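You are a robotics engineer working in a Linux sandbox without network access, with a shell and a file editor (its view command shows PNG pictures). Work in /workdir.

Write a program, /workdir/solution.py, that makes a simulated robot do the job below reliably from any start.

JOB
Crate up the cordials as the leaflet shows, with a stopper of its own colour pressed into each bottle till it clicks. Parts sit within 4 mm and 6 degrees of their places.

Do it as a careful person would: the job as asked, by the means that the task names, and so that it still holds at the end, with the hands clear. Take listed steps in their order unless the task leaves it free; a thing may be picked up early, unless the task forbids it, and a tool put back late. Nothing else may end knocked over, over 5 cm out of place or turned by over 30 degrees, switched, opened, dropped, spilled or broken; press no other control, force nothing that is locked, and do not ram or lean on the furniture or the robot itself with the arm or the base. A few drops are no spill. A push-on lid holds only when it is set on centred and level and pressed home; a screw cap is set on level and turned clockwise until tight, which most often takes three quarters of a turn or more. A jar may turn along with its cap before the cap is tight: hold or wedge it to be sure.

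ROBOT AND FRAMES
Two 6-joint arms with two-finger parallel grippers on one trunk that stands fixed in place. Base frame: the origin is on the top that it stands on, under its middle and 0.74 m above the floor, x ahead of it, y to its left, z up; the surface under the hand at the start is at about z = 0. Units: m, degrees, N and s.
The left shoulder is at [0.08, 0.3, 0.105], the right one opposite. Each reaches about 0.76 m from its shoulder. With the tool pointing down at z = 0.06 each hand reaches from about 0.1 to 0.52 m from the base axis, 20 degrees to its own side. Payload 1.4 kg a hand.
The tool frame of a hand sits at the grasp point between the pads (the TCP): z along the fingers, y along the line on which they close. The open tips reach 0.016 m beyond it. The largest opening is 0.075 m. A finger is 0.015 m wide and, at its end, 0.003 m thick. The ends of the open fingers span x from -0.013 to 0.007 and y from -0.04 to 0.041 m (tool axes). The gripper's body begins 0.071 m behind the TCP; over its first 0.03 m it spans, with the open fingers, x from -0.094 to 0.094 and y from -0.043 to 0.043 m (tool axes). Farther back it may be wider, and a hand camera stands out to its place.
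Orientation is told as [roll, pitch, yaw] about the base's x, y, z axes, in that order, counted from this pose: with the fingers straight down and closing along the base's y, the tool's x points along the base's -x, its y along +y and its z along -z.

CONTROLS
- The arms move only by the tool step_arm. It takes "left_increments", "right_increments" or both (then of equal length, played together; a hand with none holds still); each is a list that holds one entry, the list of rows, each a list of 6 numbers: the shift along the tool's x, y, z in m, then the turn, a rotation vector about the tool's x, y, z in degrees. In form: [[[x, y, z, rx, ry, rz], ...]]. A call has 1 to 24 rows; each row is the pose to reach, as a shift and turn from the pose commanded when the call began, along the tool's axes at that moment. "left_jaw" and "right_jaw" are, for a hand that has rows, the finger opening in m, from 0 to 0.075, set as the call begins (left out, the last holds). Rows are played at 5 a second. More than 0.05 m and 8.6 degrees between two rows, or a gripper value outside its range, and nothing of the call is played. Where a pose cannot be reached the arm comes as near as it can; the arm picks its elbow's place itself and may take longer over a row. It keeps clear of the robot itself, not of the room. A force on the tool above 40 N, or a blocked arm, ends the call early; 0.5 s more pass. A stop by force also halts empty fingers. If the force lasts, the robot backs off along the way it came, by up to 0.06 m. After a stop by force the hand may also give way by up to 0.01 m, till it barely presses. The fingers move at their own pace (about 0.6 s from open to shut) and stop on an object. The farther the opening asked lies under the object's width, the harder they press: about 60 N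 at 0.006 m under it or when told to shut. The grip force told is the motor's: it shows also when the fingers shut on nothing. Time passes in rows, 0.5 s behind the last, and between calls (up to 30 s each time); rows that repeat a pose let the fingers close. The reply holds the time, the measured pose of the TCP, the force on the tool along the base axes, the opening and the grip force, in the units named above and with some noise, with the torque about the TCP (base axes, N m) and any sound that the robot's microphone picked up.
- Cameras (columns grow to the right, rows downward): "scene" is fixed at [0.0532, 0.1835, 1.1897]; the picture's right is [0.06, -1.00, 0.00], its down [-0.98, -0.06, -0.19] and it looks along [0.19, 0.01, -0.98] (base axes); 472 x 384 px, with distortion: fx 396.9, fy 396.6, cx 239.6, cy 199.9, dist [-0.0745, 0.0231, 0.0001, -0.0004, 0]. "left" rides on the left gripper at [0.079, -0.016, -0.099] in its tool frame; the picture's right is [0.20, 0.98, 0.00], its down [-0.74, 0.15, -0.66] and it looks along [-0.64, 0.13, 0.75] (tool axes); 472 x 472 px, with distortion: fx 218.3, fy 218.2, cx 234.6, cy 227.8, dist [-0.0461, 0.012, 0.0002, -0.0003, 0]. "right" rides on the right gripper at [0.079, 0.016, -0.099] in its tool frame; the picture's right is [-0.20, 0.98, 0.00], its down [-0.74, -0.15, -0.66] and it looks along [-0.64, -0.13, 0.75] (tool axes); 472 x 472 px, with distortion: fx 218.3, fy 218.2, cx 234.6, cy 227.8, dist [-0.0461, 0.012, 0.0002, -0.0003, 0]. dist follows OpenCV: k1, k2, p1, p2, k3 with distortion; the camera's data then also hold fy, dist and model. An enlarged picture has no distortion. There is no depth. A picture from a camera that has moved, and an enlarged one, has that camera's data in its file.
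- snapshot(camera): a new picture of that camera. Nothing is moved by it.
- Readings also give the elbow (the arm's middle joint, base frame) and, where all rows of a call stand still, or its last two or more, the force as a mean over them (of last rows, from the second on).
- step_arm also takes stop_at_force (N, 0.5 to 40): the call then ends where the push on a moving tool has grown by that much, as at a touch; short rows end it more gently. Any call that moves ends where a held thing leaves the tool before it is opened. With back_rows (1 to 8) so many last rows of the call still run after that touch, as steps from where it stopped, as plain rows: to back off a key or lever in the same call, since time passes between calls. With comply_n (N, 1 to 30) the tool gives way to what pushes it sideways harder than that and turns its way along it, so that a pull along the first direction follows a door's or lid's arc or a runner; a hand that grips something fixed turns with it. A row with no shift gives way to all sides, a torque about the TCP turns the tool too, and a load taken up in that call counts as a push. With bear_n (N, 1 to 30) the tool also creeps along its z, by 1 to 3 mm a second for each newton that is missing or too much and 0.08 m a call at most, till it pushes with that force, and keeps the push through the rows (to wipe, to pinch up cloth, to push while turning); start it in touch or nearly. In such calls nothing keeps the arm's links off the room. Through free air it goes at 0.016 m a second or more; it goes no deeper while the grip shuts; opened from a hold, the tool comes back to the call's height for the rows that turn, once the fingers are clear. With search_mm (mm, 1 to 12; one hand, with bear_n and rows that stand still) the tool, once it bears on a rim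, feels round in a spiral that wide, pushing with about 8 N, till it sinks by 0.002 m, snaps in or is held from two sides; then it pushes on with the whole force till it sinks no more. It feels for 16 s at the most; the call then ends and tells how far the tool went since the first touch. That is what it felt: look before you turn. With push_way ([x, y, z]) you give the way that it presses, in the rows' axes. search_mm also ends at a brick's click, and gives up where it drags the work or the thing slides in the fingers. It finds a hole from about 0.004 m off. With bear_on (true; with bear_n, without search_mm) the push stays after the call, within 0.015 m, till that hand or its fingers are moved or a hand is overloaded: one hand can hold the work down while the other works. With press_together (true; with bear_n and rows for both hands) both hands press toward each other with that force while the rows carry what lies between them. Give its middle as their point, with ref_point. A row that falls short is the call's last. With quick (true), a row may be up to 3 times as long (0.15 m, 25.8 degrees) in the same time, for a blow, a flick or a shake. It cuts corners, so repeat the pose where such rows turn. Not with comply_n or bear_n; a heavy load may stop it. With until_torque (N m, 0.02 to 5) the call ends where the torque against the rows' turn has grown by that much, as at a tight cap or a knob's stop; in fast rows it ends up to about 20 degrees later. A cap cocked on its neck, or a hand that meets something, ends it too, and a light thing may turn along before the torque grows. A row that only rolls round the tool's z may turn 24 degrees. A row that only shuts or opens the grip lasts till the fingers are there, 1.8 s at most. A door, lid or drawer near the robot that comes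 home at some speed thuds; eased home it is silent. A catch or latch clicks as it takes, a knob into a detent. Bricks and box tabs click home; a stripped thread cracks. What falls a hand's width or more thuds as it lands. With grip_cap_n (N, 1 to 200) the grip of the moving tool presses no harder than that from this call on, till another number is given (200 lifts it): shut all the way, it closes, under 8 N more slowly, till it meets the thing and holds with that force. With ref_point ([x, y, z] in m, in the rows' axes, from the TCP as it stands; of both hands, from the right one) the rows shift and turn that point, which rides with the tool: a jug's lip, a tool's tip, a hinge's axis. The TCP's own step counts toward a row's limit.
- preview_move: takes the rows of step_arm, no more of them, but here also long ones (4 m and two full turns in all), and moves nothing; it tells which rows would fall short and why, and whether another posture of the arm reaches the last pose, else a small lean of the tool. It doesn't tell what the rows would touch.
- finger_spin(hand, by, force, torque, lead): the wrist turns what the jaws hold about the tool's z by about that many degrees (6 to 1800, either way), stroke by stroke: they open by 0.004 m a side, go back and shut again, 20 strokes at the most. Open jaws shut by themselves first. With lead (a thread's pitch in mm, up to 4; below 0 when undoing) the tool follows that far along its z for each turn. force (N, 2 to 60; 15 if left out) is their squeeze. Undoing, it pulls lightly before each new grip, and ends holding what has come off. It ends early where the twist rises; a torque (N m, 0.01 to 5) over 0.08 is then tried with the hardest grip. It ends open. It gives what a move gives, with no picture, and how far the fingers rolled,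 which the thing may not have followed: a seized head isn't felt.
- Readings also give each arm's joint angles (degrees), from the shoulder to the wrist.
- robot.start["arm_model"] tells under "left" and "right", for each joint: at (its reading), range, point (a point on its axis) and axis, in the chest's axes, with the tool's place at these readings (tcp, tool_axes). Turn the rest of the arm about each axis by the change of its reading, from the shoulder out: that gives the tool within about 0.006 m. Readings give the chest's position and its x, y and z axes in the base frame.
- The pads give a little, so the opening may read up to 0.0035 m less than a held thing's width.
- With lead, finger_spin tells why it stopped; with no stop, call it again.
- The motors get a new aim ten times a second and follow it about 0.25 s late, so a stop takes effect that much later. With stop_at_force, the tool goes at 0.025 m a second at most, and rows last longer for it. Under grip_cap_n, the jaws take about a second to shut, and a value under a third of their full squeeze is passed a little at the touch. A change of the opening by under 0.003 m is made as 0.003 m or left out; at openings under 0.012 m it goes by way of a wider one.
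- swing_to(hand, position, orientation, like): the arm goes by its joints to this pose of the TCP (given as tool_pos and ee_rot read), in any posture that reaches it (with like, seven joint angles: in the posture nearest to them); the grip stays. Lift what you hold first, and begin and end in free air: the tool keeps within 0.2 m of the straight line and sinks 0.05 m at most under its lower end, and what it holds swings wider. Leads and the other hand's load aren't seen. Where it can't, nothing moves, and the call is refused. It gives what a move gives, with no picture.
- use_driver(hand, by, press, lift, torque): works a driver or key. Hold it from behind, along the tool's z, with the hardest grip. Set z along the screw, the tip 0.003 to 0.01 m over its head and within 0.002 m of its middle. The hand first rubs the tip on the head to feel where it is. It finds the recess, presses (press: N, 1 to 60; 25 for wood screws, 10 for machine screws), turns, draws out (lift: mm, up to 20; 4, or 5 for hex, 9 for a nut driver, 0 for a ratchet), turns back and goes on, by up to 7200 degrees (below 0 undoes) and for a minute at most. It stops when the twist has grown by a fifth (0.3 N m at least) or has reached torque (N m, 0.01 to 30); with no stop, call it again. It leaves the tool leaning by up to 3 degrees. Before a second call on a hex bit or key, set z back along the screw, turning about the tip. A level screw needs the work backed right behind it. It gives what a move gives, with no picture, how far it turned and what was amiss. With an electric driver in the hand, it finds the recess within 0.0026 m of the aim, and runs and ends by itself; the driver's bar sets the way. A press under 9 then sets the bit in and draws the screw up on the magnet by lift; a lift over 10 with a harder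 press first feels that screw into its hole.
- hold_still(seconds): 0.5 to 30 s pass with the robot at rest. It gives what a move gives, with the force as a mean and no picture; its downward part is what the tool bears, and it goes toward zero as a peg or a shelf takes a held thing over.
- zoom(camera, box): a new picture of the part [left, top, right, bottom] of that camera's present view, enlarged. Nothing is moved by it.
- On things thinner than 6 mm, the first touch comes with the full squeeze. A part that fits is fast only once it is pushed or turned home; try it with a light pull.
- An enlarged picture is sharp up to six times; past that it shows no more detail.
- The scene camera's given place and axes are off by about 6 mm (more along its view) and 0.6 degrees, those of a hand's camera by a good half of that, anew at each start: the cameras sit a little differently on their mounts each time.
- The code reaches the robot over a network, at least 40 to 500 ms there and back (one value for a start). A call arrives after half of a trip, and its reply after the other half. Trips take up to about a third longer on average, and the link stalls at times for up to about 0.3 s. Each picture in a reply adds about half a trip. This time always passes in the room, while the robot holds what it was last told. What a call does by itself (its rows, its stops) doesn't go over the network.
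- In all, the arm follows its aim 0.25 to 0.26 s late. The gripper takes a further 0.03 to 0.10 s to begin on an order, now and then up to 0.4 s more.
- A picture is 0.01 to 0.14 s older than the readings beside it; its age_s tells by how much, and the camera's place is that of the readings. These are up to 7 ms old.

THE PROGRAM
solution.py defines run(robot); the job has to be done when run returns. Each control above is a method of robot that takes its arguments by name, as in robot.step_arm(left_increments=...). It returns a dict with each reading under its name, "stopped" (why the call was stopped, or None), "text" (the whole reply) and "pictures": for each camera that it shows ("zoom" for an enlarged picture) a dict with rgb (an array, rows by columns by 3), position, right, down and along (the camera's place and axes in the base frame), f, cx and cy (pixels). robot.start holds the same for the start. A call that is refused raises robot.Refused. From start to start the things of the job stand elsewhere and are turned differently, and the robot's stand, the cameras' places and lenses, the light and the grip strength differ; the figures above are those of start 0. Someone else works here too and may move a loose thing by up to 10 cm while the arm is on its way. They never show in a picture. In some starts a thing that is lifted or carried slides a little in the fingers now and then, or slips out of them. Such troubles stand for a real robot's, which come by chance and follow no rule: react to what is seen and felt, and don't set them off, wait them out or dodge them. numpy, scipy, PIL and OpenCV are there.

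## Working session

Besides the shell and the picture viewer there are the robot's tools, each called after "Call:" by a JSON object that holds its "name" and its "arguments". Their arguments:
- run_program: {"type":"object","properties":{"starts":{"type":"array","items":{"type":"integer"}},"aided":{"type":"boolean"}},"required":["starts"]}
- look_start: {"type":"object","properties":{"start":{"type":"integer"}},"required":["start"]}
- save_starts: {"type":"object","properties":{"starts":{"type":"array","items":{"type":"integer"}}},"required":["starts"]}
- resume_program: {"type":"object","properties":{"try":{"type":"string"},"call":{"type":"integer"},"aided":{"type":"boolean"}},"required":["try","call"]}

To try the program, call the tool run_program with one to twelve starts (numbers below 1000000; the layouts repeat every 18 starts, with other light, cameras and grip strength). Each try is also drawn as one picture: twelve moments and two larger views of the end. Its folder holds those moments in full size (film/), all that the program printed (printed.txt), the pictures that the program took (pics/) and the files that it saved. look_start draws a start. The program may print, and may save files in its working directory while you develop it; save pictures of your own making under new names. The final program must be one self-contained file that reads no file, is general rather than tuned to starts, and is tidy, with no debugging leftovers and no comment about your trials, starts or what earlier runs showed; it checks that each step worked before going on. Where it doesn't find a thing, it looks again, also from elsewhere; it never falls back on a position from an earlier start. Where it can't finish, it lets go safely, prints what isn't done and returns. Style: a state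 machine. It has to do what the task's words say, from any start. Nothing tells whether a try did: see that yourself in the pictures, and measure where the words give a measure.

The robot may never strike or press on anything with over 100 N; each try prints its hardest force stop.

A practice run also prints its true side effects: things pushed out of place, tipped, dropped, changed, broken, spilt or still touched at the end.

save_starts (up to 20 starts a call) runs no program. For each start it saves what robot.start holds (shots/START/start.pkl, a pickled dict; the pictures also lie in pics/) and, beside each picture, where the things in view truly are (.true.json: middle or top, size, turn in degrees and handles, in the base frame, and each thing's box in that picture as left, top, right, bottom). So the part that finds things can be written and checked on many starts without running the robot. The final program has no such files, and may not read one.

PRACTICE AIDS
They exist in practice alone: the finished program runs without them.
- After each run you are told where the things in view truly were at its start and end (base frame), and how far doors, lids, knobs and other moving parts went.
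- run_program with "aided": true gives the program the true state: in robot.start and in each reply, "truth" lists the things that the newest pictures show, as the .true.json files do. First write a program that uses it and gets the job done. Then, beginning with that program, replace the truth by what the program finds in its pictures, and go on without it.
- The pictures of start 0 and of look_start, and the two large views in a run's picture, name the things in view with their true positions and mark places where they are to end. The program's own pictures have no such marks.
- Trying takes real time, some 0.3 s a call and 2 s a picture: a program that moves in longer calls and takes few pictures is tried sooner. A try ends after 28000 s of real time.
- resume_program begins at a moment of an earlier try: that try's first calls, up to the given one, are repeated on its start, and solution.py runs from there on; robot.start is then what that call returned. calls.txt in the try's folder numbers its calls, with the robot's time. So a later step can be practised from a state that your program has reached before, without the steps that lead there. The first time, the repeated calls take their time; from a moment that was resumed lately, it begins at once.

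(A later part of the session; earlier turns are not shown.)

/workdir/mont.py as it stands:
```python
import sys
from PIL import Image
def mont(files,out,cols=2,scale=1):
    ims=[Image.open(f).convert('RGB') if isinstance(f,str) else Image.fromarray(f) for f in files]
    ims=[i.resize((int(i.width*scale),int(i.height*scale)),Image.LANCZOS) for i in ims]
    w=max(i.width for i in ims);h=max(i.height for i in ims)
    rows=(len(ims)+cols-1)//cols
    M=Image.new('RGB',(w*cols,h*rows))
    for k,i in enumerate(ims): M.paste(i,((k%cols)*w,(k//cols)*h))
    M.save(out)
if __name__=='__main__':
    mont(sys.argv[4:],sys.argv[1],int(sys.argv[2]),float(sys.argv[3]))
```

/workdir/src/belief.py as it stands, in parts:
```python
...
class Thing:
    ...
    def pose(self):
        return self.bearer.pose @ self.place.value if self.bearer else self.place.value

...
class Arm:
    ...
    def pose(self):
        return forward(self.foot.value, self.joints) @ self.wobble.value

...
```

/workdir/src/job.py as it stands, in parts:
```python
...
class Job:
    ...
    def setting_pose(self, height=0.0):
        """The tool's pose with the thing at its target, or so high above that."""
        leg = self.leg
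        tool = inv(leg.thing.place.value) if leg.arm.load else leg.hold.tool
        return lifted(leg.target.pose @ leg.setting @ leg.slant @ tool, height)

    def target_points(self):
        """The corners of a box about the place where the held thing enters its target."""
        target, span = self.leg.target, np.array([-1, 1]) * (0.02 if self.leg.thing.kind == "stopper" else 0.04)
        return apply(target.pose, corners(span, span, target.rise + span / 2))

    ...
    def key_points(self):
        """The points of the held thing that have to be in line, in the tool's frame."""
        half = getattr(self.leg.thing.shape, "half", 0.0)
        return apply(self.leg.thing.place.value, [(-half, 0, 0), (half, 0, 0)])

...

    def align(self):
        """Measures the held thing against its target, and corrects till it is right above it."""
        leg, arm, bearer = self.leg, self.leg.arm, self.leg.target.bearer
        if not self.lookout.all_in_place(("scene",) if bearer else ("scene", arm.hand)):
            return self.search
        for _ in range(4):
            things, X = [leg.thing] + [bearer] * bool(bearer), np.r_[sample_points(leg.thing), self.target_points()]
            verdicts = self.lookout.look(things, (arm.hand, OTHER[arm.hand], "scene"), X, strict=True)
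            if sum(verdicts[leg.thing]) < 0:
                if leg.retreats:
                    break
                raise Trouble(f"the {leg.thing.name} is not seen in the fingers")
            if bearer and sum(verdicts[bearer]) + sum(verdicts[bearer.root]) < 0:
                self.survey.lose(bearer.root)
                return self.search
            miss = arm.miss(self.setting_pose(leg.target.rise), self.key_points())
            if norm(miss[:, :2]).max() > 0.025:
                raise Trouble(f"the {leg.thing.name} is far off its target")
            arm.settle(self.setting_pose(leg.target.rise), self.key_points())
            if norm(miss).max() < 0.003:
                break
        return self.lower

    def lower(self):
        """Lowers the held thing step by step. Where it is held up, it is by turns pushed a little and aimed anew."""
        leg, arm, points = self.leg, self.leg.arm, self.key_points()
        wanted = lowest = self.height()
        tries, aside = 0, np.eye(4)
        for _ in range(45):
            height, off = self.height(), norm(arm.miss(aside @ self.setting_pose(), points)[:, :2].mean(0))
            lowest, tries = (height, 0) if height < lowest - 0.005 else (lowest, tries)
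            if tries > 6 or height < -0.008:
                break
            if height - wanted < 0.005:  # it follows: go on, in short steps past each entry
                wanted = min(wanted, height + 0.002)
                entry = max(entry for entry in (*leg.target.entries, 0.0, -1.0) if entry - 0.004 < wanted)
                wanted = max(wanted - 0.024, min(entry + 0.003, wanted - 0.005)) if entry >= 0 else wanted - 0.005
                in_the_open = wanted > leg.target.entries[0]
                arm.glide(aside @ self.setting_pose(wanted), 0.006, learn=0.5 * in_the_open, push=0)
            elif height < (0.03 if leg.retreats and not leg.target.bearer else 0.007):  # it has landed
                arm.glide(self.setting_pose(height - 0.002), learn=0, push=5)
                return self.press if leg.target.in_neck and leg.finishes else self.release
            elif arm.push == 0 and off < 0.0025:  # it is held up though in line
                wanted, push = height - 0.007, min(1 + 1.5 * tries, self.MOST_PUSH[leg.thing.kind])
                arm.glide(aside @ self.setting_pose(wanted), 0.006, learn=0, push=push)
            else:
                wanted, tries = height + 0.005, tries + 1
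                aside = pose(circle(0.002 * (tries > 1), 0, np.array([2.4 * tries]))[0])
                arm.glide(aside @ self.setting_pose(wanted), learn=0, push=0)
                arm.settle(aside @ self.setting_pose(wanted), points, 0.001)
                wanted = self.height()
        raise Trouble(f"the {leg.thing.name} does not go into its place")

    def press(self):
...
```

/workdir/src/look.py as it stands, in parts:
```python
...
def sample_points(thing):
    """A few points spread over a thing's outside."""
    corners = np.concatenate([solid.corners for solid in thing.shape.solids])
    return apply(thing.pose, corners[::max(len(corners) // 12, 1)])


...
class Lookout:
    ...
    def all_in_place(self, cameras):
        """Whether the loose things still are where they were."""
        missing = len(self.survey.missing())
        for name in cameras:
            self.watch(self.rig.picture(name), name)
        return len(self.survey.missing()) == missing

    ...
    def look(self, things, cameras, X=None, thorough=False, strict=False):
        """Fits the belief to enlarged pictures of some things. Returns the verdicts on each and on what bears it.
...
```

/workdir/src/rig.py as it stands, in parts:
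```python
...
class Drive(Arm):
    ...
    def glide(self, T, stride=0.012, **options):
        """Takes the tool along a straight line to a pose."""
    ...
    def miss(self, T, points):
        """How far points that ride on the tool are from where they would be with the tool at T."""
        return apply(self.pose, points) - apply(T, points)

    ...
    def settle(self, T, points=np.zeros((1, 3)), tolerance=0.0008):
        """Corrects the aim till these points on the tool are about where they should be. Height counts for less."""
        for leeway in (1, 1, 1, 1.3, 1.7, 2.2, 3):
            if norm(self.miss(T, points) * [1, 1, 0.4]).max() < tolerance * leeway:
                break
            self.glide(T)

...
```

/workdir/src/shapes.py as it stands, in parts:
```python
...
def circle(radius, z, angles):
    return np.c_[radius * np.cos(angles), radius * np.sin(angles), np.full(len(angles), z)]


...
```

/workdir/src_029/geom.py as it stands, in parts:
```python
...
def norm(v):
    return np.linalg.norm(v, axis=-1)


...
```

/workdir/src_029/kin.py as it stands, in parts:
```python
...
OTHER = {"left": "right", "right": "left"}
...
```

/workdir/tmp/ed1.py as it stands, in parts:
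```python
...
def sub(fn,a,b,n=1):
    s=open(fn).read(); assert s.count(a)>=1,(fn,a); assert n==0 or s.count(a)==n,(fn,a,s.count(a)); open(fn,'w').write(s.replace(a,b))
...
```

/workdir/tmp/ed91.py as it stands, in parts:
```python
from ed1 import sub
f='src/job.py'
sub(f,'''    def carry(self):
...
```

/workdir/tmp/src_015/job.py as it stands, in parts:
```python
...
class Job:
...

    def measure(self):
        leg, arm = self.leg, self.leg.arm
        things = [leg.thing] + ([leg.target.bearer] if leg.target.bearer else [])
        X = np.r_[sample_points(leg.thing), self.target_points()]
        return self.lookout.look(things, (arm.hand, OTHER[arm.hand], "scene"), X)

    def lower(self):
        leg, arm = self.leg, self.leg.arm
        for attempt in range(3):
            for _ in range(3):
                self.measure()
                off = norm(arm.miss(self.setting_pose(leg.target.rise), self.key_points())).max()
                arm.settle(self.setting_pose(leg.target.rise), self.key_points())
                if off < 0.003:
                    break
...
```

```bash
cd /workdir; cat src/belief.py | sed -n 60,224p
```

```text
        self.value = np.array(value, float)
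        self.fade(0)
        self.loosen(sigmas, frame)

    def mounted(self, T=np.eye(4), jacobian=None):
        """This pose on top of another, and how it moves (in the base frame) with the filter's errors."""
        T = T @ self.value
        jacobian = np.zeros((6, Belief.SIZE)) if jacobian is None else jacobian.copy()
        jacobian[:, self.rows] += adjoint(T)
        return T, jacobian


class Thing:
    """A thing of the job. Its pose is counted from what bears it: the table (None), another thing or an arm."""

    def __init__(self, belief, kind, shape, flavour=None):
        self.kind, self.shape, self.flavour = kind, shape, flavour
        self.name = f"{flavour} {kind}" if flavour else kind
        self.place, self.bearer = Estimate(belief, np.eye(4), 0), None
        self.found, self.seated, self.failed_ways = False, False, []

    @property
    def known(self):
        return self.found and (self.bearer is None or self.bearer.known)

    @property
    def root(self):
        return self.bearer.root if isinstance(self.bearer, Thing) else self

    def rides_on(self, other):
        return self is other or isinstance(self.bearer, Thing) and self.bearer.rides_on(other)

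    def frame(self):
        return self.place.mounted(*self.bearer.frame()) if self.bearer else self.place.mounted()

    @property
    def pose(self):
        return self.bearer.pose @ self.place.value if self.bearer else self.place.value

    @property
    def middle(self):
        return apply(self.pose, UP * self.shape.height / 2)

    def gap(self, balls):
        return (self.shape.distance(apply(inv(self.pose), balls[:, :3])) - balls[:, 3]).min()

    def put(self, T, sigmas, bearer=None, about=None):
        """Takes a new pose; the sigmas are counted in the frame `about`, else level, where the thing rests."""
        about = pose(apply(T, UP * self.shape.height / 2 * (T[2, 2] < 0.9))) if about is None else about
        self.place.reset(inv(bearer.pose) @ T if bearer else T, sigmas, inv(T) @ about)
        self.bearer, self.found = bearer, True

    def seat(self, height):
        """From now on the thing is taken to stand upright at this height on what bears it."""
        x, y, _ = apply(self.place.value, UP * self.shape.height / 2)
        self.put(self.bearer.pose @ flat_pose(x, y, yaw_of(self.place.value), height), 0, self.bearer)
        self.seated = True
        self.loosen(0.7)

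    def loosen(self, scale):
        """Allows for a shift that was not seen: a slide in the fingers, play in its place, a push over the table."""
        frame = self.pose
        if isinstance(self.bearer, Arm):
            frame, sigmas = self.bearer.pose, spread([0.004, 0.0003, 0.004], np.radians([0.7, 6, 0.7]))
        elif self.seated:
            sigmas = spread([0.0015, 0.0015, 0], np.radians([0, 0, 1]))
        elif self.bearer:
            sigmas = spread([0.0015, 0.0015, 0.003], np.radians([2, 2, 1]))
        elif frame[2, 2] > 0.9:
            sigmas = spread([0.008, 0.008, 0], np.radians([0, 0, 4]))
        else:
            frame, sigmas = pose(self.middle), spread([0.008, 0.008, 0.0005], np.radians([3, 3, 15]))
        self.place.loosen(sigmas * scale, inv(self.pose) @ frame)


class Arm:
    """Where an arm truly is, given what its motors read.

    The errors are the place of its foot, the zeros of its joints, their flex under load and their play, a small
    wobble that changes with the posture, and the mount of its camera. Straight ahead of the foot they about cancel
    for the place of the fingertips.
    """
    FLEX = np.radians([0, 0.03, 0.19, 0.25, 0.9, 0])
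    PLAY = np.radians([0.13, 0.02, 0.01, 0.02, 0.05, 0.08])
    WOBBLE = spread(0.0004, 0.08 * DEG)
    TRUE_PLACES = ((0.25, 0, 0.05), (0.4, 0, 0.05), (0.3, 0, 0.25))
    known = True

    def __init__(self, belief, hand, start):
        self.hand, self.nominal_foot = hand, flat_pose(0.06, 0.3 * SIDE[hand])
        tool = pose(start[hand + "_tool_pos"], from_rpy(start[hand + "_ee_rot"]))
        self.nominal_mount = inv(tool) @ camera_pose(start["pictures"][hand])
        self.foot = Estimate(belief, self.nominal_foot, np.array([0.025, 0.004, 0.003, 0.005, 0.018, 0.002]))
        self.zero = Estimate(belief, np.zeros(6), np.radians([1.5, 1, 1.2, 3.5, 2.5, 2.5]))
        self.flex = Estimate(belief, self.FLEX, self.FLEX * 0.5)
        self.play = Estimate(belief, self.PLAY, self.PLAY * 0.4)
        self.wobble = Estimate(belief, np.eye(4), self.WOBBLE)
        self.mount = Estimate(belief, self.nominal_mount, spread(0.0035, 0.35 * DEG))
        self.jaw, self.load, self.push, self.trail = start[hand + "_grip_width"], None, 0.0, np.zeros(6)
        for place in self.TRUE_PLACES:
            read = self.nominal_foot @ tool_pose(place, 0, 0)
            self.reading = inverse(self.nominal_foot, read)
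            T, jacobian = self.frame()
            belief.observe(adjoint(pose(-T[:3, 3]))[:3] @ jacobian, (read - T)[:3, 3], 0.003)
        self.reading = inverse(self.nominal_foot, tool)

    def take_reading(self, q):
        change = q - self.reading
        self.trail = np.clip(self.trail + change / self.PLAY, -1, 1)
        kept = np.exp(-np.abs(change).max() / 0.3)
        self.wobble.value = twist(untwist(self.wobble.value) * kept)
        self.wobble.fade(kept)
        self.wobble.loosen(self.WOBBLE * np.sqrt(1 - kept ** 2))
        self.reading = q

    def load_torques(self, frames):
        """Torques from the weight of what is held, and from pushing it straight down on to something."""
        if self.load is None:
            return np.zeros(6)
        middle = apply(frames[6] @ self.load.place.value, UP * self.load.shape.height * 0.4)
        pads = apply(frames[6], (PAD_MIDDLE, 0, 0.009 * (self.load.kind == "stopper")))
        weight = joint_torques(frames, middle, -9.81 * self.load.shape.mass * UP)
        return weight + joint_torques(frames, pads, self.push * UP)

    def torques(self, q):
        frames = link_frames(self.nominal_foot, q + self.zero.value)
        return weight_torques(frames) + self.load_torques(frames)

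    def bent(self, q):
        """The true joint angles at a reading."""
        return q + self.zero.value + self.flex.value * self.torques(q) - self.play.value * self.trail

    def unbent(self, joints):
        """The reading at which the true joint angles are these."""
        q = joints - self.zero.value
        return q + joints - self.bent(q)

    @property
    def joints(self):
        return self.bent(self.reading)

    @property
    def pose(self):
        return forward(self.foot.value, self.joints) @ self.wobble.value

    def frame(self):
        foot, jacobian = self.foot.mounted()
        frames = link_frames(foot, self.joints)
        twists = joint_twists(frames)
        jacobian[:, self.zero.rows] = twists
        jacobian[:, self.flex.rows] = twists * self.torques(self.reading)
        jacobian[:, self.play.rows] = -twists * self.trail
        return self.wobble.mounted(frames[6], jacobian)

    def balls(self):
        frames = link_frames(self.foot.value, self.joints)
        frames[6] = frames[6] @ self.wobble.value
        return arm_balls(frames, hand_balls(self.hand, self.jaw))

    def camera(self):
        return self.mount.mounted(*self.frame())


def camera_pose(picture):
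    return pose(picture["position"], orthonormal(np.array([picture[k] for k in ("right", "down", "along")]).T))
```

```bash
cd /workdir; cat > tmp/e80.py <<'EOF'
from ed1 import sub
f='src/job.py'
sub(f,'''    def align(self):
        """Measures the held thing against its target, and corrects till it is right above it."""
        leg, arm, bearer = self.leg, self.leg.arm, self.leg.target.bearer
        if not self.lookout.all_in_place(("scene",) if bearer else ("scene", arm.hand)):
            return self.search
        for _ in range(4):
            things, X = [leg.thing] + [bearer] * bool(bearer), np.r_[sample_points(leg.thing), self.target_points()]
            verdicts = self.lookout.look(things, (arm.hand, OTHER[arm.hand], "scene"), X, strict=True)
''','''    def measure(self):
        """Looks at the held thing and at what bears its target with all cameras, and returns the verdicts."""
        leg, hand, bearer = self.leg, self.leg.arm.hand, self.leg.target.bearer
        things, X = [leg.thing] + [bearer] * bool(bearer), np.r_[sample_points(leg.thing), self.target_points()]
        return self.lookout.look(things, (hand, OTHER[hand], "scene"), X, strict=True)

    def align(self):
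        """Measures the held thing against its target, and corrects till it is right above it."""
        leg, arm, bearer = self.leg, self.leg.arm, self.leg.target.bearer
        if not self.lookout.all_in_place(("scene",) if bearer else ("scene", arm.hand)):
            return self.search
        for _ in range(4):
            verdicts = self.measure()
''')
sub(f,'''        leg, arm, points = self.leg, self.leg.arm, self.key_points()
        wanted = lowest = self.height()
        tries, aside = 0, np.eye(4)
        for _ in range(45):
            height, off = self.height(), norm(arm.miss(aside @ self.setting_pose(), points)[:, :2].mean(0))
''','''        leg, arm, entries = self.leg, self.leg.arm, (*self.leg.target.entries, 0.0, -1.0)
        wanted = lowest = self.height()
        tries, aside, stride = 0, np.eye(4), 0.024
        for _ in range(50):
            height, off = self.height(), norm(arm.miss(aside @ self.setting_pose(), self.key_points())[:, :2].mean(0))
''')
sub(f,'''                entry = max(entry for entry in (*leg.target.entries, 0.0, -1.0) if entry - 0.004 < wanted)
                wanted = max(wanted - 0.024, min(entry + 0.003, wanted - 0.005)) if entry >= 0 else wanted - 0.005
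                in_the_open = wanted > leg.target.entries[0]
                arm.glide(aside @ self.setting_pose(wanted), 0.006, learn=0.5 * in_the_open, push=0)
''','''                entry = max(entry for entry in entries if entry - 0.004 < max(wanted, height))
                wanted = max(wanted - stride, min(entry + 0.003, wanted - 0.005)) if entry >= 0 else wanted - 0.005
                arm.glide(aside @ self.setting_pose(wanted), 0.006, learn=0.5 * (wanted > entries[0]), push=0)
''')
sub(f,'''            else:
                wanted, tries = height + 0.005, tries + 1
                aside = pose(circle(0.002 * (tries > 1), 0, np.array([2.4 * tries]))[0])
                arm.glide(aside @ self.setting_pose(wanted), learn=0, push=0)
                arm.settle(aside @ self.setting_pose(wanted), points, 0.001)
                wanted = self.height()
''','''            else:  # it may have tipped in the fingers: ease off, look, and level it at its higher end
                tries, stride = tries + 1, 0.01
                aside = pose(circle(0.002 * (tries > 1), 0, np.array([2.4 * tries]))[0])
                arm.glide(aside @ self.setting_pose(height + 0.005), learn=0, push=0)
                self.measure()
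                top = arm.miss(self.setting_pose(), self.key_points())[:, 2].max()
                arm.settle(aside @ self.setting_pose(max(top, height + 0.005)), self.key_points(), 0.001)
                wanted = self.height()
''')
EOF
cd /workdir; ./py tmp/e80.py; sed -n '/def lower/,/def press/p' src/job.py; cat tmp/mkres.py
```

```text
    def lower(self):
        """Lowers the held thing step by step. Where it is held up, it is by turns pushed a little and aimed anew."""
        leg, arm, entries = self.leg, self.leg.arm, (*self.leg.target.entries, 0.0, -1.0)
        wanted = lowest = self.height()
        tries, aside, stride = 0, np.eye(4), 0.024
        for _ in range(50):
            height, off = self.height(), norm(arm.miss(aside @ self.setting_pose(), self.key_points())[:, :2].mean(0))
            lowest, tries = (height, 0) if height < lowest - 0.005 else (lowest, tries)
            if tries > 6 or height < -0.008:
                break
            if height - wanted < 0.005:  # it follows: go on, in short steps past each entry
                wanted = min(wanted, height + 0.002)
                entry = max(entry for entry in entries if entry - 0.004 < max(wanted, height))
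                wanted = max(wanted - stride, min(entry + 0.003, wanted - 0.005)) if entry >= 0 else wanted - 0.005
                arm.glide(aside @ self.setting_pose(wanted), 0.006, learn=0.5 * (wanted > entries[0]), push=0)
            elif height < (0.03 if leg.retreats and not leg.target.bearer else 0.007):  # it has landed
                arm.glide(self.setting_pose(height - 0.002), learn=0, push=5)
                return self.press if leg.target.in_neck and leg.finishes else self.release
            elif arm.push == 0 and off < 0.0025:  # it is held up though in line
                wanted, push = height - 0.007, min(1 + 1.5 * tries, self.MOST_PUSH[leg.thing.kind])
                arm.glide(aside @ self.setting_pose(wanted), 0.006, learn=0, push=push)
            else:  # it may have tipped in the fingers: ease off, look, and level it at its higher end
                tries, stride = tries + 1, 0.01
                aside = pose(circle(0.002 * (tries > 1), 0, np.array([2.4 * tries]))[0])
                arm.glide(aside @ self.setting_pose(height + 0.005), learn=0, push=0)
                self.measure()
                top = arm.miss(self.setting_pose(), self.key_points())[:, 2].max()
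                arm.settle(aside @ self.setting_pose(max(top, height + 0.005)), self.key_points(), 0.001)
                wanted = self.height()
        raise Trouble(f"the {leg.thing.name} does not go into its place")

    def press(self):
# usage: mkres.py run n [stop-expression]: dev build that goes on from a checkpoint
import sys,subprocess,base64,pickle
run,n=sys.argv[1],int(sys.argv[2]); stop=sys.argv[3] if len(sys.argv)>3 else 'False'; extra=sys.argv[4] if len(sys.argv)>4 else 'pass'
b=base64.b64encode(open('runs/%s/ck/%04d.pkl'%(run,n),'rb').read()).decode()
open('tmp/_res.py','w').write('''
# ---- dev resume
_CK = %r
def run(robot):
    import base64, io, zlib
    name, b = _pk.loads(base64.b64decode(_CK)); job = _U(io.BytesIO(zlib.decompress(b))).load()
    job.rig.robot = robot; _S['n'] = %d; _S['job'] = job; job.prepare = getattr(job, name); job.troubles = 0
    _S['stop'] = lambda job, name: %s
    %s
    try: job.run()
    finally:
        _pk.dump(_marks, open('marks.pkl', 'wb')); _pk.dump(_verd, open('verd.pkl', 'wb')); print('pictures', _S['pic'], 'time', _S['t'])
''' % (b,n,stop,extra))
s=open('tmp/trace.py').read().replace("robot, self.rig.robot = self.rig.robot, None;","robot, self.rig.robot = self.rig.robot, None; self.__dict__.pop('prepare', None);"); open('tmp/_trace.py','w').write(s)
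subprocess.run(['./py','build.py','','tmp/_trace.py','tmp/_res.py','tmp/recorder.py'])
```

```bash
cd /workdir; sed -n '/^class Stopper/,$p' src/shapes.py | head -80; ./lg 029_start104 790 845 | grep -v "fit scene 0\|glide" | cut -c1-170 | head -70
```

```text
class Stopper(Turned):
    mass, plug, size_doubt = 0.008, 0.015, 0.04
    rests = (np.eye(4), tipped(0.0145, 90, 0.015), tipped(0.0145, 64, 0.013), tipped(0.0145, 180, 0.0145))

    def __init__(self, flavour):
        profile = [(0, 0, "plug"), (0.007, 0, "plug"), (0.0092, 0.0025, "plug"), (0.0092, 0.0146, "colour"),
                   (0.015, 0.0146, "colour"), (0.015, 0.027, "colour"), (0.013, 0.029, "colour"),
                   (0.007, 0.029, "colour"), (0, 0.029, None)]
        hulls = [[(0.007, 0), (0.0092, 0.0025), (0.0092, 0.015)], [(0.015, 0.015), (0.015, 0.027), (0.013, 0.029)]]
        super().__init__(profile, hulls, HUES[flavour])
        head = circle(0.008, 0.022, np.arange(6) * np.pi / 3)
        self.balls = np.r_[[(0, 0, 0.009, 0.009)], np.c_[head, np.full(6, 0.007)]]

    def halts(self, uprightness=-1):
        """No hold turns it from its head quite on to its side, so it is laid down aslant and tips by itself."""
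        return super().halts(uprightness) + (() if uprightness > -0.9 else (tipped(0.0145, 105, 0.0177), self.rests[3]))
 792 fit left 0.53 0.46 0.34 0.47 0.41 0.48 0.40 0.43 0.41 0.38
 794 fit left 0.48 0.55 0.42 0.30 0.46 0.55 0.55 0.49 0.61
 796 fit left 0.46 0.52 0.27
 799 fit right 0.64 0.74 0.53 0.15 0.45 0.69 0.62 0.66 0.55 0.52 0.43 0.49
 799 FOUND rhubarb stopper right [188.7 319.7 14.5] err[ 2.7 -9.3 -0.5] tilt 0.0/180
 802 fit right 0.42 0.75 0.49 0.54 0.49 0.44 0.55 0.71 0.71 0.53 0.35 0.33 0.50 0.65
 804 fit right 0.53 0.72 0.65 0.31 0.57 0.59 0.59 0.41 0.46 0.49 0.25 0.67
 806 fit left stopper n34 s0.02 err[ 2.2 -8.5 -0.5] tilt 0.0/180
 806 fit right stopper n34 s0.10 err[ 2.4 -8.6 -0.5] tilt 0.0/180
 806 fit left stopper n29 s0.06 err[ 2.2 -8.5 -0.5] tilt 0.0/180
 806 fit right stopper n34 s0.08 err[ 2.2 -8.5 -0.5] tilt 0.0/180
 806 NEG rhubarb stopper left seen 1.00 match -0.37 n34 s0.02 err[ 2.4 -8.6 -0.5] tilt 0.0/180
 806 LOST rhubarb stopper [188.4 320.4 14.5]
 820 fit scene 
 820 FOUND rhubarb stopper scene [145.6 677.2 13. ] err[-40.4 348.2 -2. ] tilt 62.7/180
 823 fit left 0.49 0.55 0.39 0.44 0.37 0.40 0.43 0.40 0.39 0.59 0.43 0.58
 825 fit left 0.52 0.50 0.43 0.25 0.39 0.44 0.53 0.57 0.56 0.67 0.54 0.65
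 827 fit left 0.38 0.57 0.22 0.40 0.29 0.36 0.54 0.38 0.62 0.49 0.56 0.44 0.67
 830 fit right 0.74 0.75 0.61 0.72 0.39 0.55 0.42 0.60 0.50 0.58 0.48 0.22 0.50 0.09 0.47
 830 NEG rhubarb stopper right seen 1.00 match -0.63 n14 s0.09 err[-40.4 348.2 -2. ] tilt 62.7/180
 832 fit right stopper n22 s0.11 err[-40.4 348.2 -2. ] tilt 62.7/180
 832 fit scene stopper n32 s0.25 err[-38.8 347.4 -2. ] tilt 66.1/180
 832 BETTER rhubarb stopper [ 8.7 -21. 18.2 -83. -1.9 38.8] err[-38.8 347.4 -2. ] tilt 66.1/180
 832 fit right stopper n26 s0.17 err[-48.2 343. -2. ] tilt 63.7/180
 832 fit scene stopper n37 s0.42 err[-48.7 342.9 -2. ] tilt 63.4/180
 832 fit right stopper n22 s0.10 err[-40.4 348.2 -2. ] tilt 62.7/180
 832 fit scene stopper n32 s0.29 err[-39. 347.4 -2. ] tilt 65.5/180
 832 BETTER rhubarb stopper [ 8.7 -20.9 18. -82.3 -1.5 39.1] err[-39. 347.4 -2. ] tilt 65.5/180
 832 fit right stopper n24 s0.19 err[-48.3 343. -2. ] tilt 63.7/180
 832 fit scene stopper n37 s0.42 err[-48.7 342.9 -2. ] tilt 63.4/180
 832 NEG rhubarb stopper right seen 1.00 match -0.72 n26 s0.17 err[-48.7 342.9 -2. ] tilt 63.4/180
 832 LOST rhubarb stopper [137.3 671.9 13. ]
 834 fit right 0.46 0.78 0.44 0.38 0.46 0.70 0.65 0.38 0.69
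 834 FOUND rhubarb stopper right [185. 319.9 14.5] err[-1. -9.1 -0.5] tilt 0.0/180
 836 fit right 0.58 0.76 0.63 0.35 0.57 0.62 0.57 0.59 0.39 0.46 0.17 0.77
 838 fit left stopper n49 s0.03 err[-1. -9.1 -0.5] tilt 0.0/180
 838 fit right stopper n34 s0.11 err[-1. -9.1 -0.5] tilt 0.0/180
 838 fit left stopper n51 s0.09 err[-1. -9.1 -0.5] tilt 0.0/180
 838 fit right stopper n35 s0.37 err[ 2.2 -12.1 -0.5] tilt 0.0/180
 838 NEG rhubarb stopper left seen 1.00 match -0.33 n51 s0.09 err[ 2.2 -12.1 -0.5] tilt 0.0/180
 838 LOST rhubarb stopper [188.2 316.9 14.5]
```

```bash
cd /workdir; cat tmp/fits.py | head -40; cat tmp/ck.py; ./lg 029_start104 838 1000 | grep -v "fit scene 0\|glide\|fit left 0\|fit right 0" | cut -c1-150 | head -80
```

```text
# usage: fits.py run n1 n2 ... [s=scale] [c=cols]: overlays of the fits made at these call numbers (all pictures since the previous fit)
import sys; sys.path.insert(0,'/workdir')
from dev import *
a=sys.argv[1:]; opt={x[0]:float(x[2:]) for x in a if '=' in x}; a=[x for x in a if '=' not in x]
R=Replay(a[0]); marks=pickle.load(open(R.dir+'/marks.pkl','rb')); ims=[]
off=opt.get('o',0)
for n in map(int,a[1:]):
    k=int(n-off); cam=R.log[k][1].get('camera'); im=cv2.imread(R.files[k])[...,::-1].copy(); sc=opt.get('s',1.0)*400/im.shape[1]
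    im=cv2.resize(im,None,fx=sc,fy=sc,interpolation=cv2.INTER_AREA)
    ms=[m for m in marks if m[0]>=n and m[1]==cam]; ms=[m for m in ms if m[0]==ms[0][0]] if ms else []
    for uv,tr in (ms[-1][2].values() if ms else []):
        for u,t in zip((uv+.5)*sc-.5,tr): cv2.circle(im,tuple(np.round(u*16).astype(int)),14,(0,255,0) if t>.4 else (0,80,255),-1,cv2.LINE_AA,4)
    cv2.putText(im,'%d %s'%(n,cam),(3,14),0,.5,(255,255,0)); ims.append(im)
mont(ims,'tmp/a.png',int(opt.get('c',3)))
import sys,os,io,zlib,glob; sys.path.insert(0,'/workdir')
from dev import *
import job as J
from job import *
np.set_printoptions(precision=3,suppress=True,linewidth=190)
class _U(pickle.Unpickler):
    def persistent_load(s,n): return getattr(J,n)
def load(run,n):
    fs=sorted(glob.glob('/workdir/runs/%s/ck/*.pkl'%run)); fn=[f for f in fs if int(f[-8:-4])<=n][-1]
    name,b=pickle.load(open(fn,"rb")); j=_U(io.BytesIO(zlib.decompress(b))).load()
    for t in j.rig.things: t.__dict__.setdefault("seated",False); t.__dict__.setdefault("failed_ways",[])
    if j.leg: j.leg.__dict__.setdefault("slant",np.eye(4))
    j.survey.__dict__.setdefault("losses",[]); j.survey.__dict__.setdefault("least_trust",0.65); j.survey.__dict__.setdefault("rack_lead",99); j.survey.block=j.survey.furniture[3]
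    return j
class Stop(Exception): pass
DOUBT=Stopper.size_doubt
def replay_to(run,ck_run,n,call,base=0):
    """Replays from a checkpoint till the look that ends at this call. Returns the job, and the views of that look."""
    j=load(ck_run,n); R=Replay(run); R.k=n-base; j.rig.robot=R; f=Lookout.close_views; out=[]
    def g(s,*a):
        v=f(s,*a)
        if R.k+base>=call: out.append(v); raise Stop
        return v
    Lookout.close_views=g
    name=pickle.load(open('/workdir/runs/%s/ck/%04d.pkl'%(ck_run,n),'rb'))[0]; state=getattr(j,name)
    try:
        while True: state=state()
    except Stop: pass
    finally: Lookout.close_views=f
    return j,out[0]
 838 fit left stopper n49 s0.03 err[-1. -9.1 -0.5] tilt 0.0/180
 838 fit right stopper n34 s0.11 err[-1. -9.1 -0.5] tilt 0.0/180
 838 fit left stopper n51 s0.09 err[-1. -9.1 -0.5] tilt 0.0/180
 838 fit right stopper n35 s0.37 err[ 2.2 -12.1 -0.5] tilt 0.0/180
 838 NEG rhubarb stopper left seen 1.00 match -0.33 n51 s0.09 err[ 2.2 -12.1 -0.5] tilt 0.0/180
 838 LOST rhubarb stopper [188.2 316.9 14.5]
 850 fit scene 
 850 FOUND rhubarb stopper scene [144.1 668.5 14.5] err[-41.9 339.5 -0.5] tilt 0.0/180
 867 fit scene stopper n32 s0.28 err[-40.6 339.6 -0.5] tilt 0.0/180
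 867 BETTER rhubarb stopper [-22.3 16.7 14.7 21.2 87.1 -21.7] err[-40.6 339.6 -0.5] tilt 0.0/180
 867 fit scene stopper n43 s0.40 err[-51.3 352.7 0. ] tilt 88.6/180
 867 fit scene stopper n32 s0.28 err[-40.7 339.5 -0.5] tilt 0.0/180
 867 BETTER rhubarb stopper [-22.3 16.8 14.7 21.1 87. -21.6] err[-40.7 339.5 -0.5] tilt 0.0/180
 867 fit scene stopper n43 s0.37 err[-52.4 348.8 0. ] tilt 88.3/180
 867 CHOOSE
 867 APPROACH rhubarb stopper [134.7 681.7 15. ] left lean -55 [ 0. 0. 27.7] price 5.6 to [379.1 77.5 157.9]
 869 go right [ 40. 17. -34. -8. -1. 58.] miss [1.6 1.8 0.2]
 871 go left [ 69. 7. -17. -9. 34. 90.] miss [ 1. -4.3 1.1]
 874 go left [ 69. 21. 5. -26. 34. 90.] miss [-2.7 0.9 0.1]
 874 REACH
 875 fit left stopper n66 s0.12 err[-51.3 352.7 0. ] tilt 88.8/180
 875 fit left stopper n64 s0.11 err[-51.3 352.7 0. ] tilt 88.8/180
 875 LOST rhubarb stopper [134.7 681.7 15. ]
 875 TROUBLE the rhubarb stopper is not where it was
 875 RECOVER
 877 SEARCH
 889 fit scene 
 889 FOUND rhubarb stopper scene [148.8 676. 15. ] err[-37.2 347. -0. ] tilt 90.1/180
 890 fit scene stopper n36 s0.28 err[-37.5 346.6 -0. ] tilt 88.6/180
 890 BETTER rhubarb stopper [ 8.6 -21.3 19.2 -86.6 -19.9 21.5] err[-37.5 346.6 -0. ] tilt 88.6/180
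 890 fit scene stopper n37 s0.40 err[-46.8 343.8 -2. ] tilt 63.5/180
 902 fit scene stopper n18 s0.28 err[-46.7 343.8 -2. ] tilt 63.1/180
 911 NEG rhubarb stopper right seen 1.00 match -0.46 n18 s0.08 err[-46.8 343.8 -2. ] tilt 63.1/180
 917 LOST rhubarb stopper [139.2 672.8 13. ]
 929 fit scene 
 931 FOUND rhubarb stopper left [190.8 341.7 14.5] err[ 4.8 12.7 -0.5] tilt 177.3/180
 945 fit right stopper n40 s0.18 err[ 4.7 12.8 -0.4] tilt 176.3/180
 945 BETTER rhubarb stopper [-3.7 -8.9 0.7 -3.7 0.1 -6.5] err[ 4.7 12.8 -0.4] tilt 176.3/180
 945 fit right stopper n44 s0.63 err[ 7.3 3.5 -0.6] tilt 179.5/180
 945 CHOOSE
 945 APPROACH rhubarb stopper [193.3 332.5 14.4] left lean 155 [ 0. 0. 15.4] price 24.1 to [ 174. -100.2 29. ]
 947 go right [-49. 29. -44. -28. 38. 77.] miss [ 6.3 -0.8 2.5]
 949 go left [ 40. -15. 40. -8. -13. 33.] miss [-0.1 -0.2 -0.8]
 952 go left [ 40. -8. 46. -17. -13. 33.] miss [ 1.1 -0.2 0.1]
 952 REACH
 953 fit left stopper n90 s0.63 err[ 6.3 10.4 -1.1] tilt 179.7/180
 956 fit left stopper n90 s0.64 err[ 6.2 11.3 -1.1] tilt 179.0/180
 959 GRASP
 960 LIFT
 962 fit left stopper n69 s0.62 err[ 6.8 11.3 -0.2] tilt 178.7/180 miss [ 18.2 440.4 27.3]
 963 CARRY
 967 go left [-93. 38. -11. -23. 25. -85.] miss [ 3.3 0.4 -0.9]
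 967 ALIGN
 971 fit left stopper n78 s0.67 err[-3.4 11.8 -1. ] tilt 179.2/179 miss [ 1.8 1.1 30.4]
 971 fit scene stopper n28 s0.59 err[-3.9 11.3 -2.5] tilt 179.7/179 miss [ 1.2 0.5 29. ]
 971 NEG rhubarb stopper scene seen 0.49 match -0.83 n28 s0.59 err[-3.9 11.3 -2.5] tilt 179.7/179
 971 TROUBLE the rhubarb stopper is not seen in the fingers
 971 RECOVER
 971 LIFT
 974 fit left stopper n66 s0.75 err[-3.3 11.8 -2.2] tilt 179.6/179 miss [ 0.7 0.1 31.3]
 974 fit scene stopper n24 s0.61 err[-3.4 11.6 -2.1] tilt 179.5/179 miss [ 0.5 -0.1 31.4]
 974 NEG rhubarb stopper scene seen 0.49 match -0.83 n24 s0.61 err[-3.4 11.6 -2.1] tilt 179.5/179
 974 TROUBLE the rhubarb stopper is not seen in the fingers
 974 RECOVER
 974 LIFT
 977 fit left stopper n64 s0.69 err[-3.1 11. -2.1] tilt 178.9/179 miss [-1.2 -1.6 34.4]
 977 fit scene stopper n25 s0.72 err[-3. 10.9 -1.4] tilt 178.8/179 miss [-1.2 -1.7 35.1]
 977 NEG rhubarb stopper scene seen 0.49 match -0.82 n25 s0.72 err[-3. 10.9 -1.4] tilt 178.8/179
 977 TROUBLE the rhubarb stopper is not seen in the fingers
 977 RECOVER
 977 LIFT
 980 fit left stopper n69 s0.58 err[-3.3 11.2 -1.4] tilt 178.2/179 miss [-3.7 -2.4 37.1]
 980 fit scene stopper n25 s0.67 err[-3.4 11.1 -1.4] tilt 178.5/179 miss [-3.6 -2.4 37.1]
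 980 NEG rhubarb stopper scene seen 0.49 match -0.83 n25 s0.67 err[-3.4 11.1 -1.4] tilt 178.5/179
 981 CARRY
 984 go left [ 41. -8. 46. -18. -13. 32.] miss [-1.2 -1.8 -0.9]
 984 ALIGN
 987 fit left stopper n83 s0.60 err[ 5.5 12.5 0.1] tilt 178.8/179 miss [-1.7 -0.7 31.7]
 990 fit left stopper n85 s0.57 err[ 5.7 12. -0.9] tilt 179.2/178 miss [-0.5 0.5 19.7]
 991 LOWER
```

```bash
cd /workdir; ./py tmp/fits.py 029_start104 799 805 806 837 838 953 970 971 867 s=1.0 c=3
```

```text
(no output)
```

View /workdir/tmp/a.png

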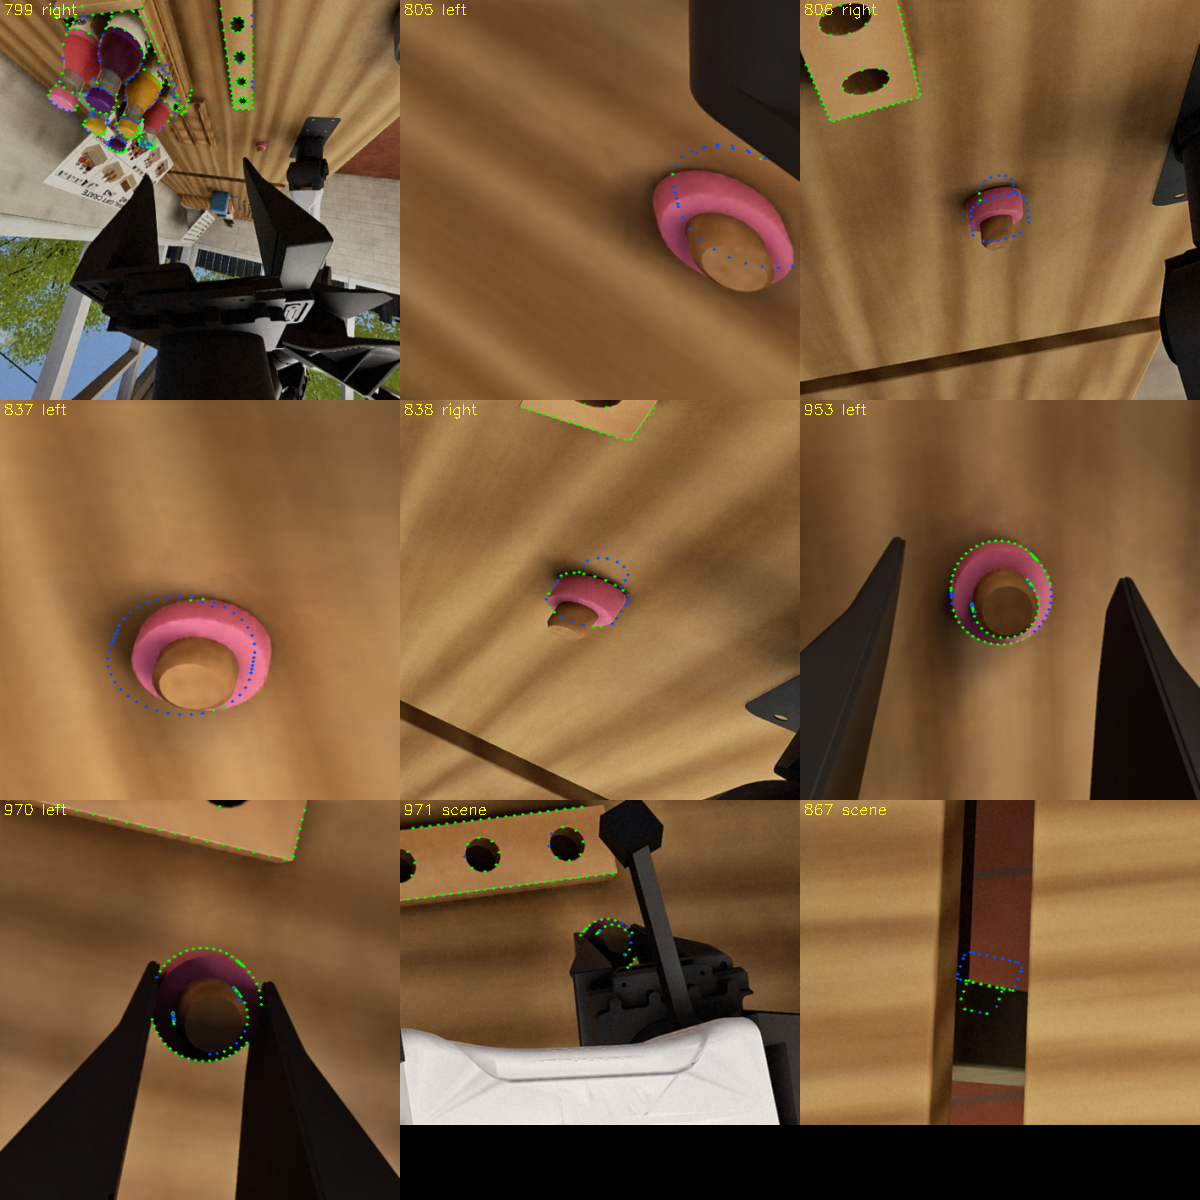

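```bash
cd /workdir; cat py; cat dev.py | sed -n 1,80p; ls runs/029_start104/ck | tr '\n' ' '; ./lg 029_start107 0 2000 | grep "FOUND\|LOST\|TROUBLE\|TRUTH NEW" | tail -22 | cut -c1-140
```

```text
#!/bin/bash
export PYTHONPATH=/workdir:/workdir/src:$PYTHONPATH OMP_NUM_THREADS=1 OPENBLAS_NUM_THREADS=1
exec python3 "$@"
import sys;sys.path.insert(0,'/workdir/src')
import numpy as np, cv2, pickle, json, glob
from scipy.spatial.transform import Rotation as Rot
from mont import mont
np.set_printoptions(precision=4,suppress=True,linewidth=170)
def camR(p):
    R=np.array([p['right'],p['down'],p['along']]).T
    u,_,vt=np.linalg.svd(R); return u@vt
def proj(p,X,R=None,t=None):
    R=camR(p) if R is None else R; t=np.array(p['position']) if t is None else t
    Y=(np.atleast_2d(X)-t)@R
    z=np.maximum(Y[:,2],1e-3);x=Y[:,0]/z;y=Y[:,1]/z
    if p.get('dist') is not None:
        k1,k2,p1,p2,_=p['dist']; r2=np.minimum(x*x+y*y,3); d=1+k1*r2+k2*r2*r2
        x,y=x*d+2*p1*x*y+p2*(r2+2*x*x),y*d+p1*(r2+2*y*y)+2*p2*x*y
    return np.c_[p['f']*x+p['cx'],p.get('fy',p['f'])*y+p['cy']]
def Rz(d):
    return Rot.from_euler('z',d,degrees=True).as_matrix()
def box_edges(c,size,yaw):
    s=np.array(size)/2; V=np.array([[i,j,k] for i in(-1,1) for j in(-1,1) for k in(-1,1)])*s
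    V=V@Rz(yaw).T+c
    return [(V[a],V[b]) for a in range(8) for b in range(a) if bin(a^b).count('1')==1]
def draw(img,p,segs,col=(0,255,0),R=None,t=None,sc=1):
    for a,b in segs:
        X=a+np.linspace(0,1,12)[:,None]*(b-a)
        uv=(proj(p,X,R,t)+0.5)*sc-0.5
        if np.abs(uv).max()<5000: cv2.polylines(img,[np.round(uv*16).astype(np.int32)],False,col,1,cv2.LINE_AA,4)
def circle(c,r,n=16):
    a=np.linspace(0,2*np.pi,n+1); P=np.c_[r*np.cos(a),r*np.sin(a),0*a]+c
    return list(zip(P[:-1],P[1:]))
def truth(i):
    T={}
    for c in ['scene','left','right']:
        for x in json.load(open(f'/workdir/shots/{i}/pics/000_{c}.true.json'))['things']:
            T[(x['name'],tuple(x['centre']))]=x
    return list(T.values())
def truth_segs(T):
    S=[]
    for x in T:
        c=np.array(x['centre'])
        if 'stopper' in x['name']: S+=circle([c[0],c[1],0.029],0.015)
        elif 'bottle' in x['name']: S+=circle([c[0],c[1],0.165],0.013)+circle([c[0],c[1],0.0],0.026)
        elif 'leaf' not in x['name']: S+=box_edges(c,x['size'],x['yaw'])
    return S
def pics(run):
    log=pickle.load(open(glob.glob(f'/workdir/runs/{run}')[0]+'/log.pkl','rb')); out=[]; last=log[0][2]
    for n,kw,r in log:
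        if 'left_tool_pos' in r: last=r
        if n=='start': continue
        for k,p in r['pictures'].items():
            p=dict(p); p['cam']=kw.get('camera',k); p['r']=last; p['zoom']=k=='zoom'; out.append(p)
    return log,out
def overlay(view,outlines,sc=2,r=1.0):
    from geom import inv
    im=cv2.resize(view.rgb,None,fx=sc,fy=sc,interpolation=cv2.INTER_CUBIC)
    C,J=view.camera()
    for o in outlines:
        o.linearise(C,J); o.match(1)
        for u,t in zip((o.uv+.5)*sc-.5,o.trust):
            cv2.circle(im,tuple(np.round(u*16).astype(int)),int(16*r),(0,255,0) if t>.4 else (0,80,255),-1,cv2.LINE_AA,4)
    return im
FLAV=dict(purple='plum',yellow='apple',pink='rhubarb',plum='plum',apple='apple',rhubarb='rhubarb')
def ortho(view,O,U,V,ur,vr,res=1e-4,grid=.005):
    us=np.arange(ur[0],ur[1],res);vs=np.arange(vr[1],vr[0],-res)
    X=np.array(O)+us[None,:,None]*np.array(U)+vs[:,None,None]*np.array(V)
    uv=view.pixels(X.reshape(-1,3)).reshape(len(vs),len(us),2).astype(np.float32)
    im=cv2.remap(view.rgb,uv,None,cv2.INTER_CUBIC); im=np.clip(im*1.25,0,255).astype(np.uint8); ov=im.copy()
    for u in np.arange(np.ceil(ur[0]/grid),ur[1]/grid)*grid:
        x=int(round((u-ur[0])/res));cv2.line(ov,(x,0),(x,len(vs)),(0,255,255),1);cv2.putText(im,'%d'%round(u*1e3),(x+1,10),0,.35,(0,255,255))
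    for v in np.arange(np.ceil(vr[0]/grid),vr[1]/grid)*grid:
        y=int(round((vr[1]-v)/res));cv2.line(ov,(0,y),(len(us),y),(0,255,255),1);cv2.putText(im,'%d'%round(v*1e3),(0,y-1),0,.35,(0,255,255))
    return cv2.addWeighted(im,.7,ov,.3,0)
def row(ims,out):
    h=max(i.shape[0] for i in ims);im=np.concatenate([np.pad(i,((0,h-i.shape[0]),(0,0),(0,0))) for i in ims],1)
    if out: cv2.imwrite(out,im[...,::-1])
    return im
def col(ims,out):
    w=max(i.shape[1] for i in ims);im=np.concatenate([np.pad(i,((0,0),(0,w-i.shape[1]),(0,0))) for i in ims],0)
    if out: cv2.imwrite(out,im[...,::-1])
    return im
0004.pkl 0069.pkl 0118.pkl 0178.pkl 0228.pkl 0279.pkl 0321.pkl 0367.pkl 0414.pkl 0467.pkl 0518.pkl 0566.pkl 0612.pkl 0663.pkl 0709.pkl 0728.pkl 0769.pkl 0774.pkl 0776.pkl 0867.pkl 0875.pkl 0877.pkl 0945.pkl 0971.pkl 0974.pkl 0977.pkl 1002.pkl 1042.pkl 1080.pkl  16 FOUND rhubarb bottle scene [ 325. -103. 82.5] err[ 6. -6. -0.5] tilt 0.0/0
 16 FOUND apple bottle scene [ 446.7 -436.8 82.5] err[ 7.7 -9.8 -0.5] tilt 0.0/0
 16 FOUND apple bottle scene [ 347.1 -462.4 82.5] err[ 7.1 -10.4 -0.5] tilt 0.0/0
 16 FOUND rhubarb bottle scene [ 208.5 -418.9 82.5] err[ 6.5 -7.9 -0.5] tilt 0.0/0
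 16 FOUND plum bottle scene [ 180.6 -491. 82.5] err[ 2.6 -7. -0.5] tilt 0.0/0
 16 FOUND rhubarb stopper scene [415.7 -81.4 14.5] err[10.7 -7.4 -0.5] tilt 0.0/0
 16 FOUND apple stopper scene [204.3 17.6 14.5] err[ 2.3 -8.4 1.5] tilt 0.0/64
 16 FOUND plum stopper scene [ 416.3 -162.5 14.5] err[ 9.3 -4.5 -0.5] tilt 0.0/0
 16 FOUND apple stopper scene [164.1 -46. 14.5] err[ 7.1 -3. -0.5] tilt 0.0/0
 16 FOUND plum stopper scene [ 389.1 -268.2 14.5] err[ 9.1 -7.2 -0.5] tilt 0.0/0
 16 FOUND rhubarb stopper scene [ 359.7 -361.2 14.5] err[ 8.7 -8.2 -0.5] tilt 0.0/0
 18 FOUND plum bottle left [ 178.2 -227.1 82.5] err[13.2 -7.1 -0.5] tilt 0.0/0
 102 TRUTH NEW divider rack [308. 195. 13.] -121.0 0
 222 TRUTH NEW leaflet [614. 152. 133.] -84.0 0
 386 TROUBLE the plum bottle does not sit right
 511 TRUTH NEW stopper block [ 245. -100. 9.] -90.0 0
 595 TRUTH NEW pink stopper [ 307. -404. 15.] -44.0 180
 595 LOST rhubarb stopper [ 353. -367.2 15. ]
 595 TROUBLE the rhubarb stopper is not where it was
 610 FOUND rhubarb stopper scene [ 304.6 -417.2 14.5] err[ -2.4 -13.2 -0.5] tilt 0.0/180
 638 LOST rhubarb stopper [ 304.5 -417.4 14.5]
 650 FOUND rhubarb stopper scene [ 305.1 -413.9 15. ] err[-1.9 -9.9 0. ] tilt 89.7/180
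```

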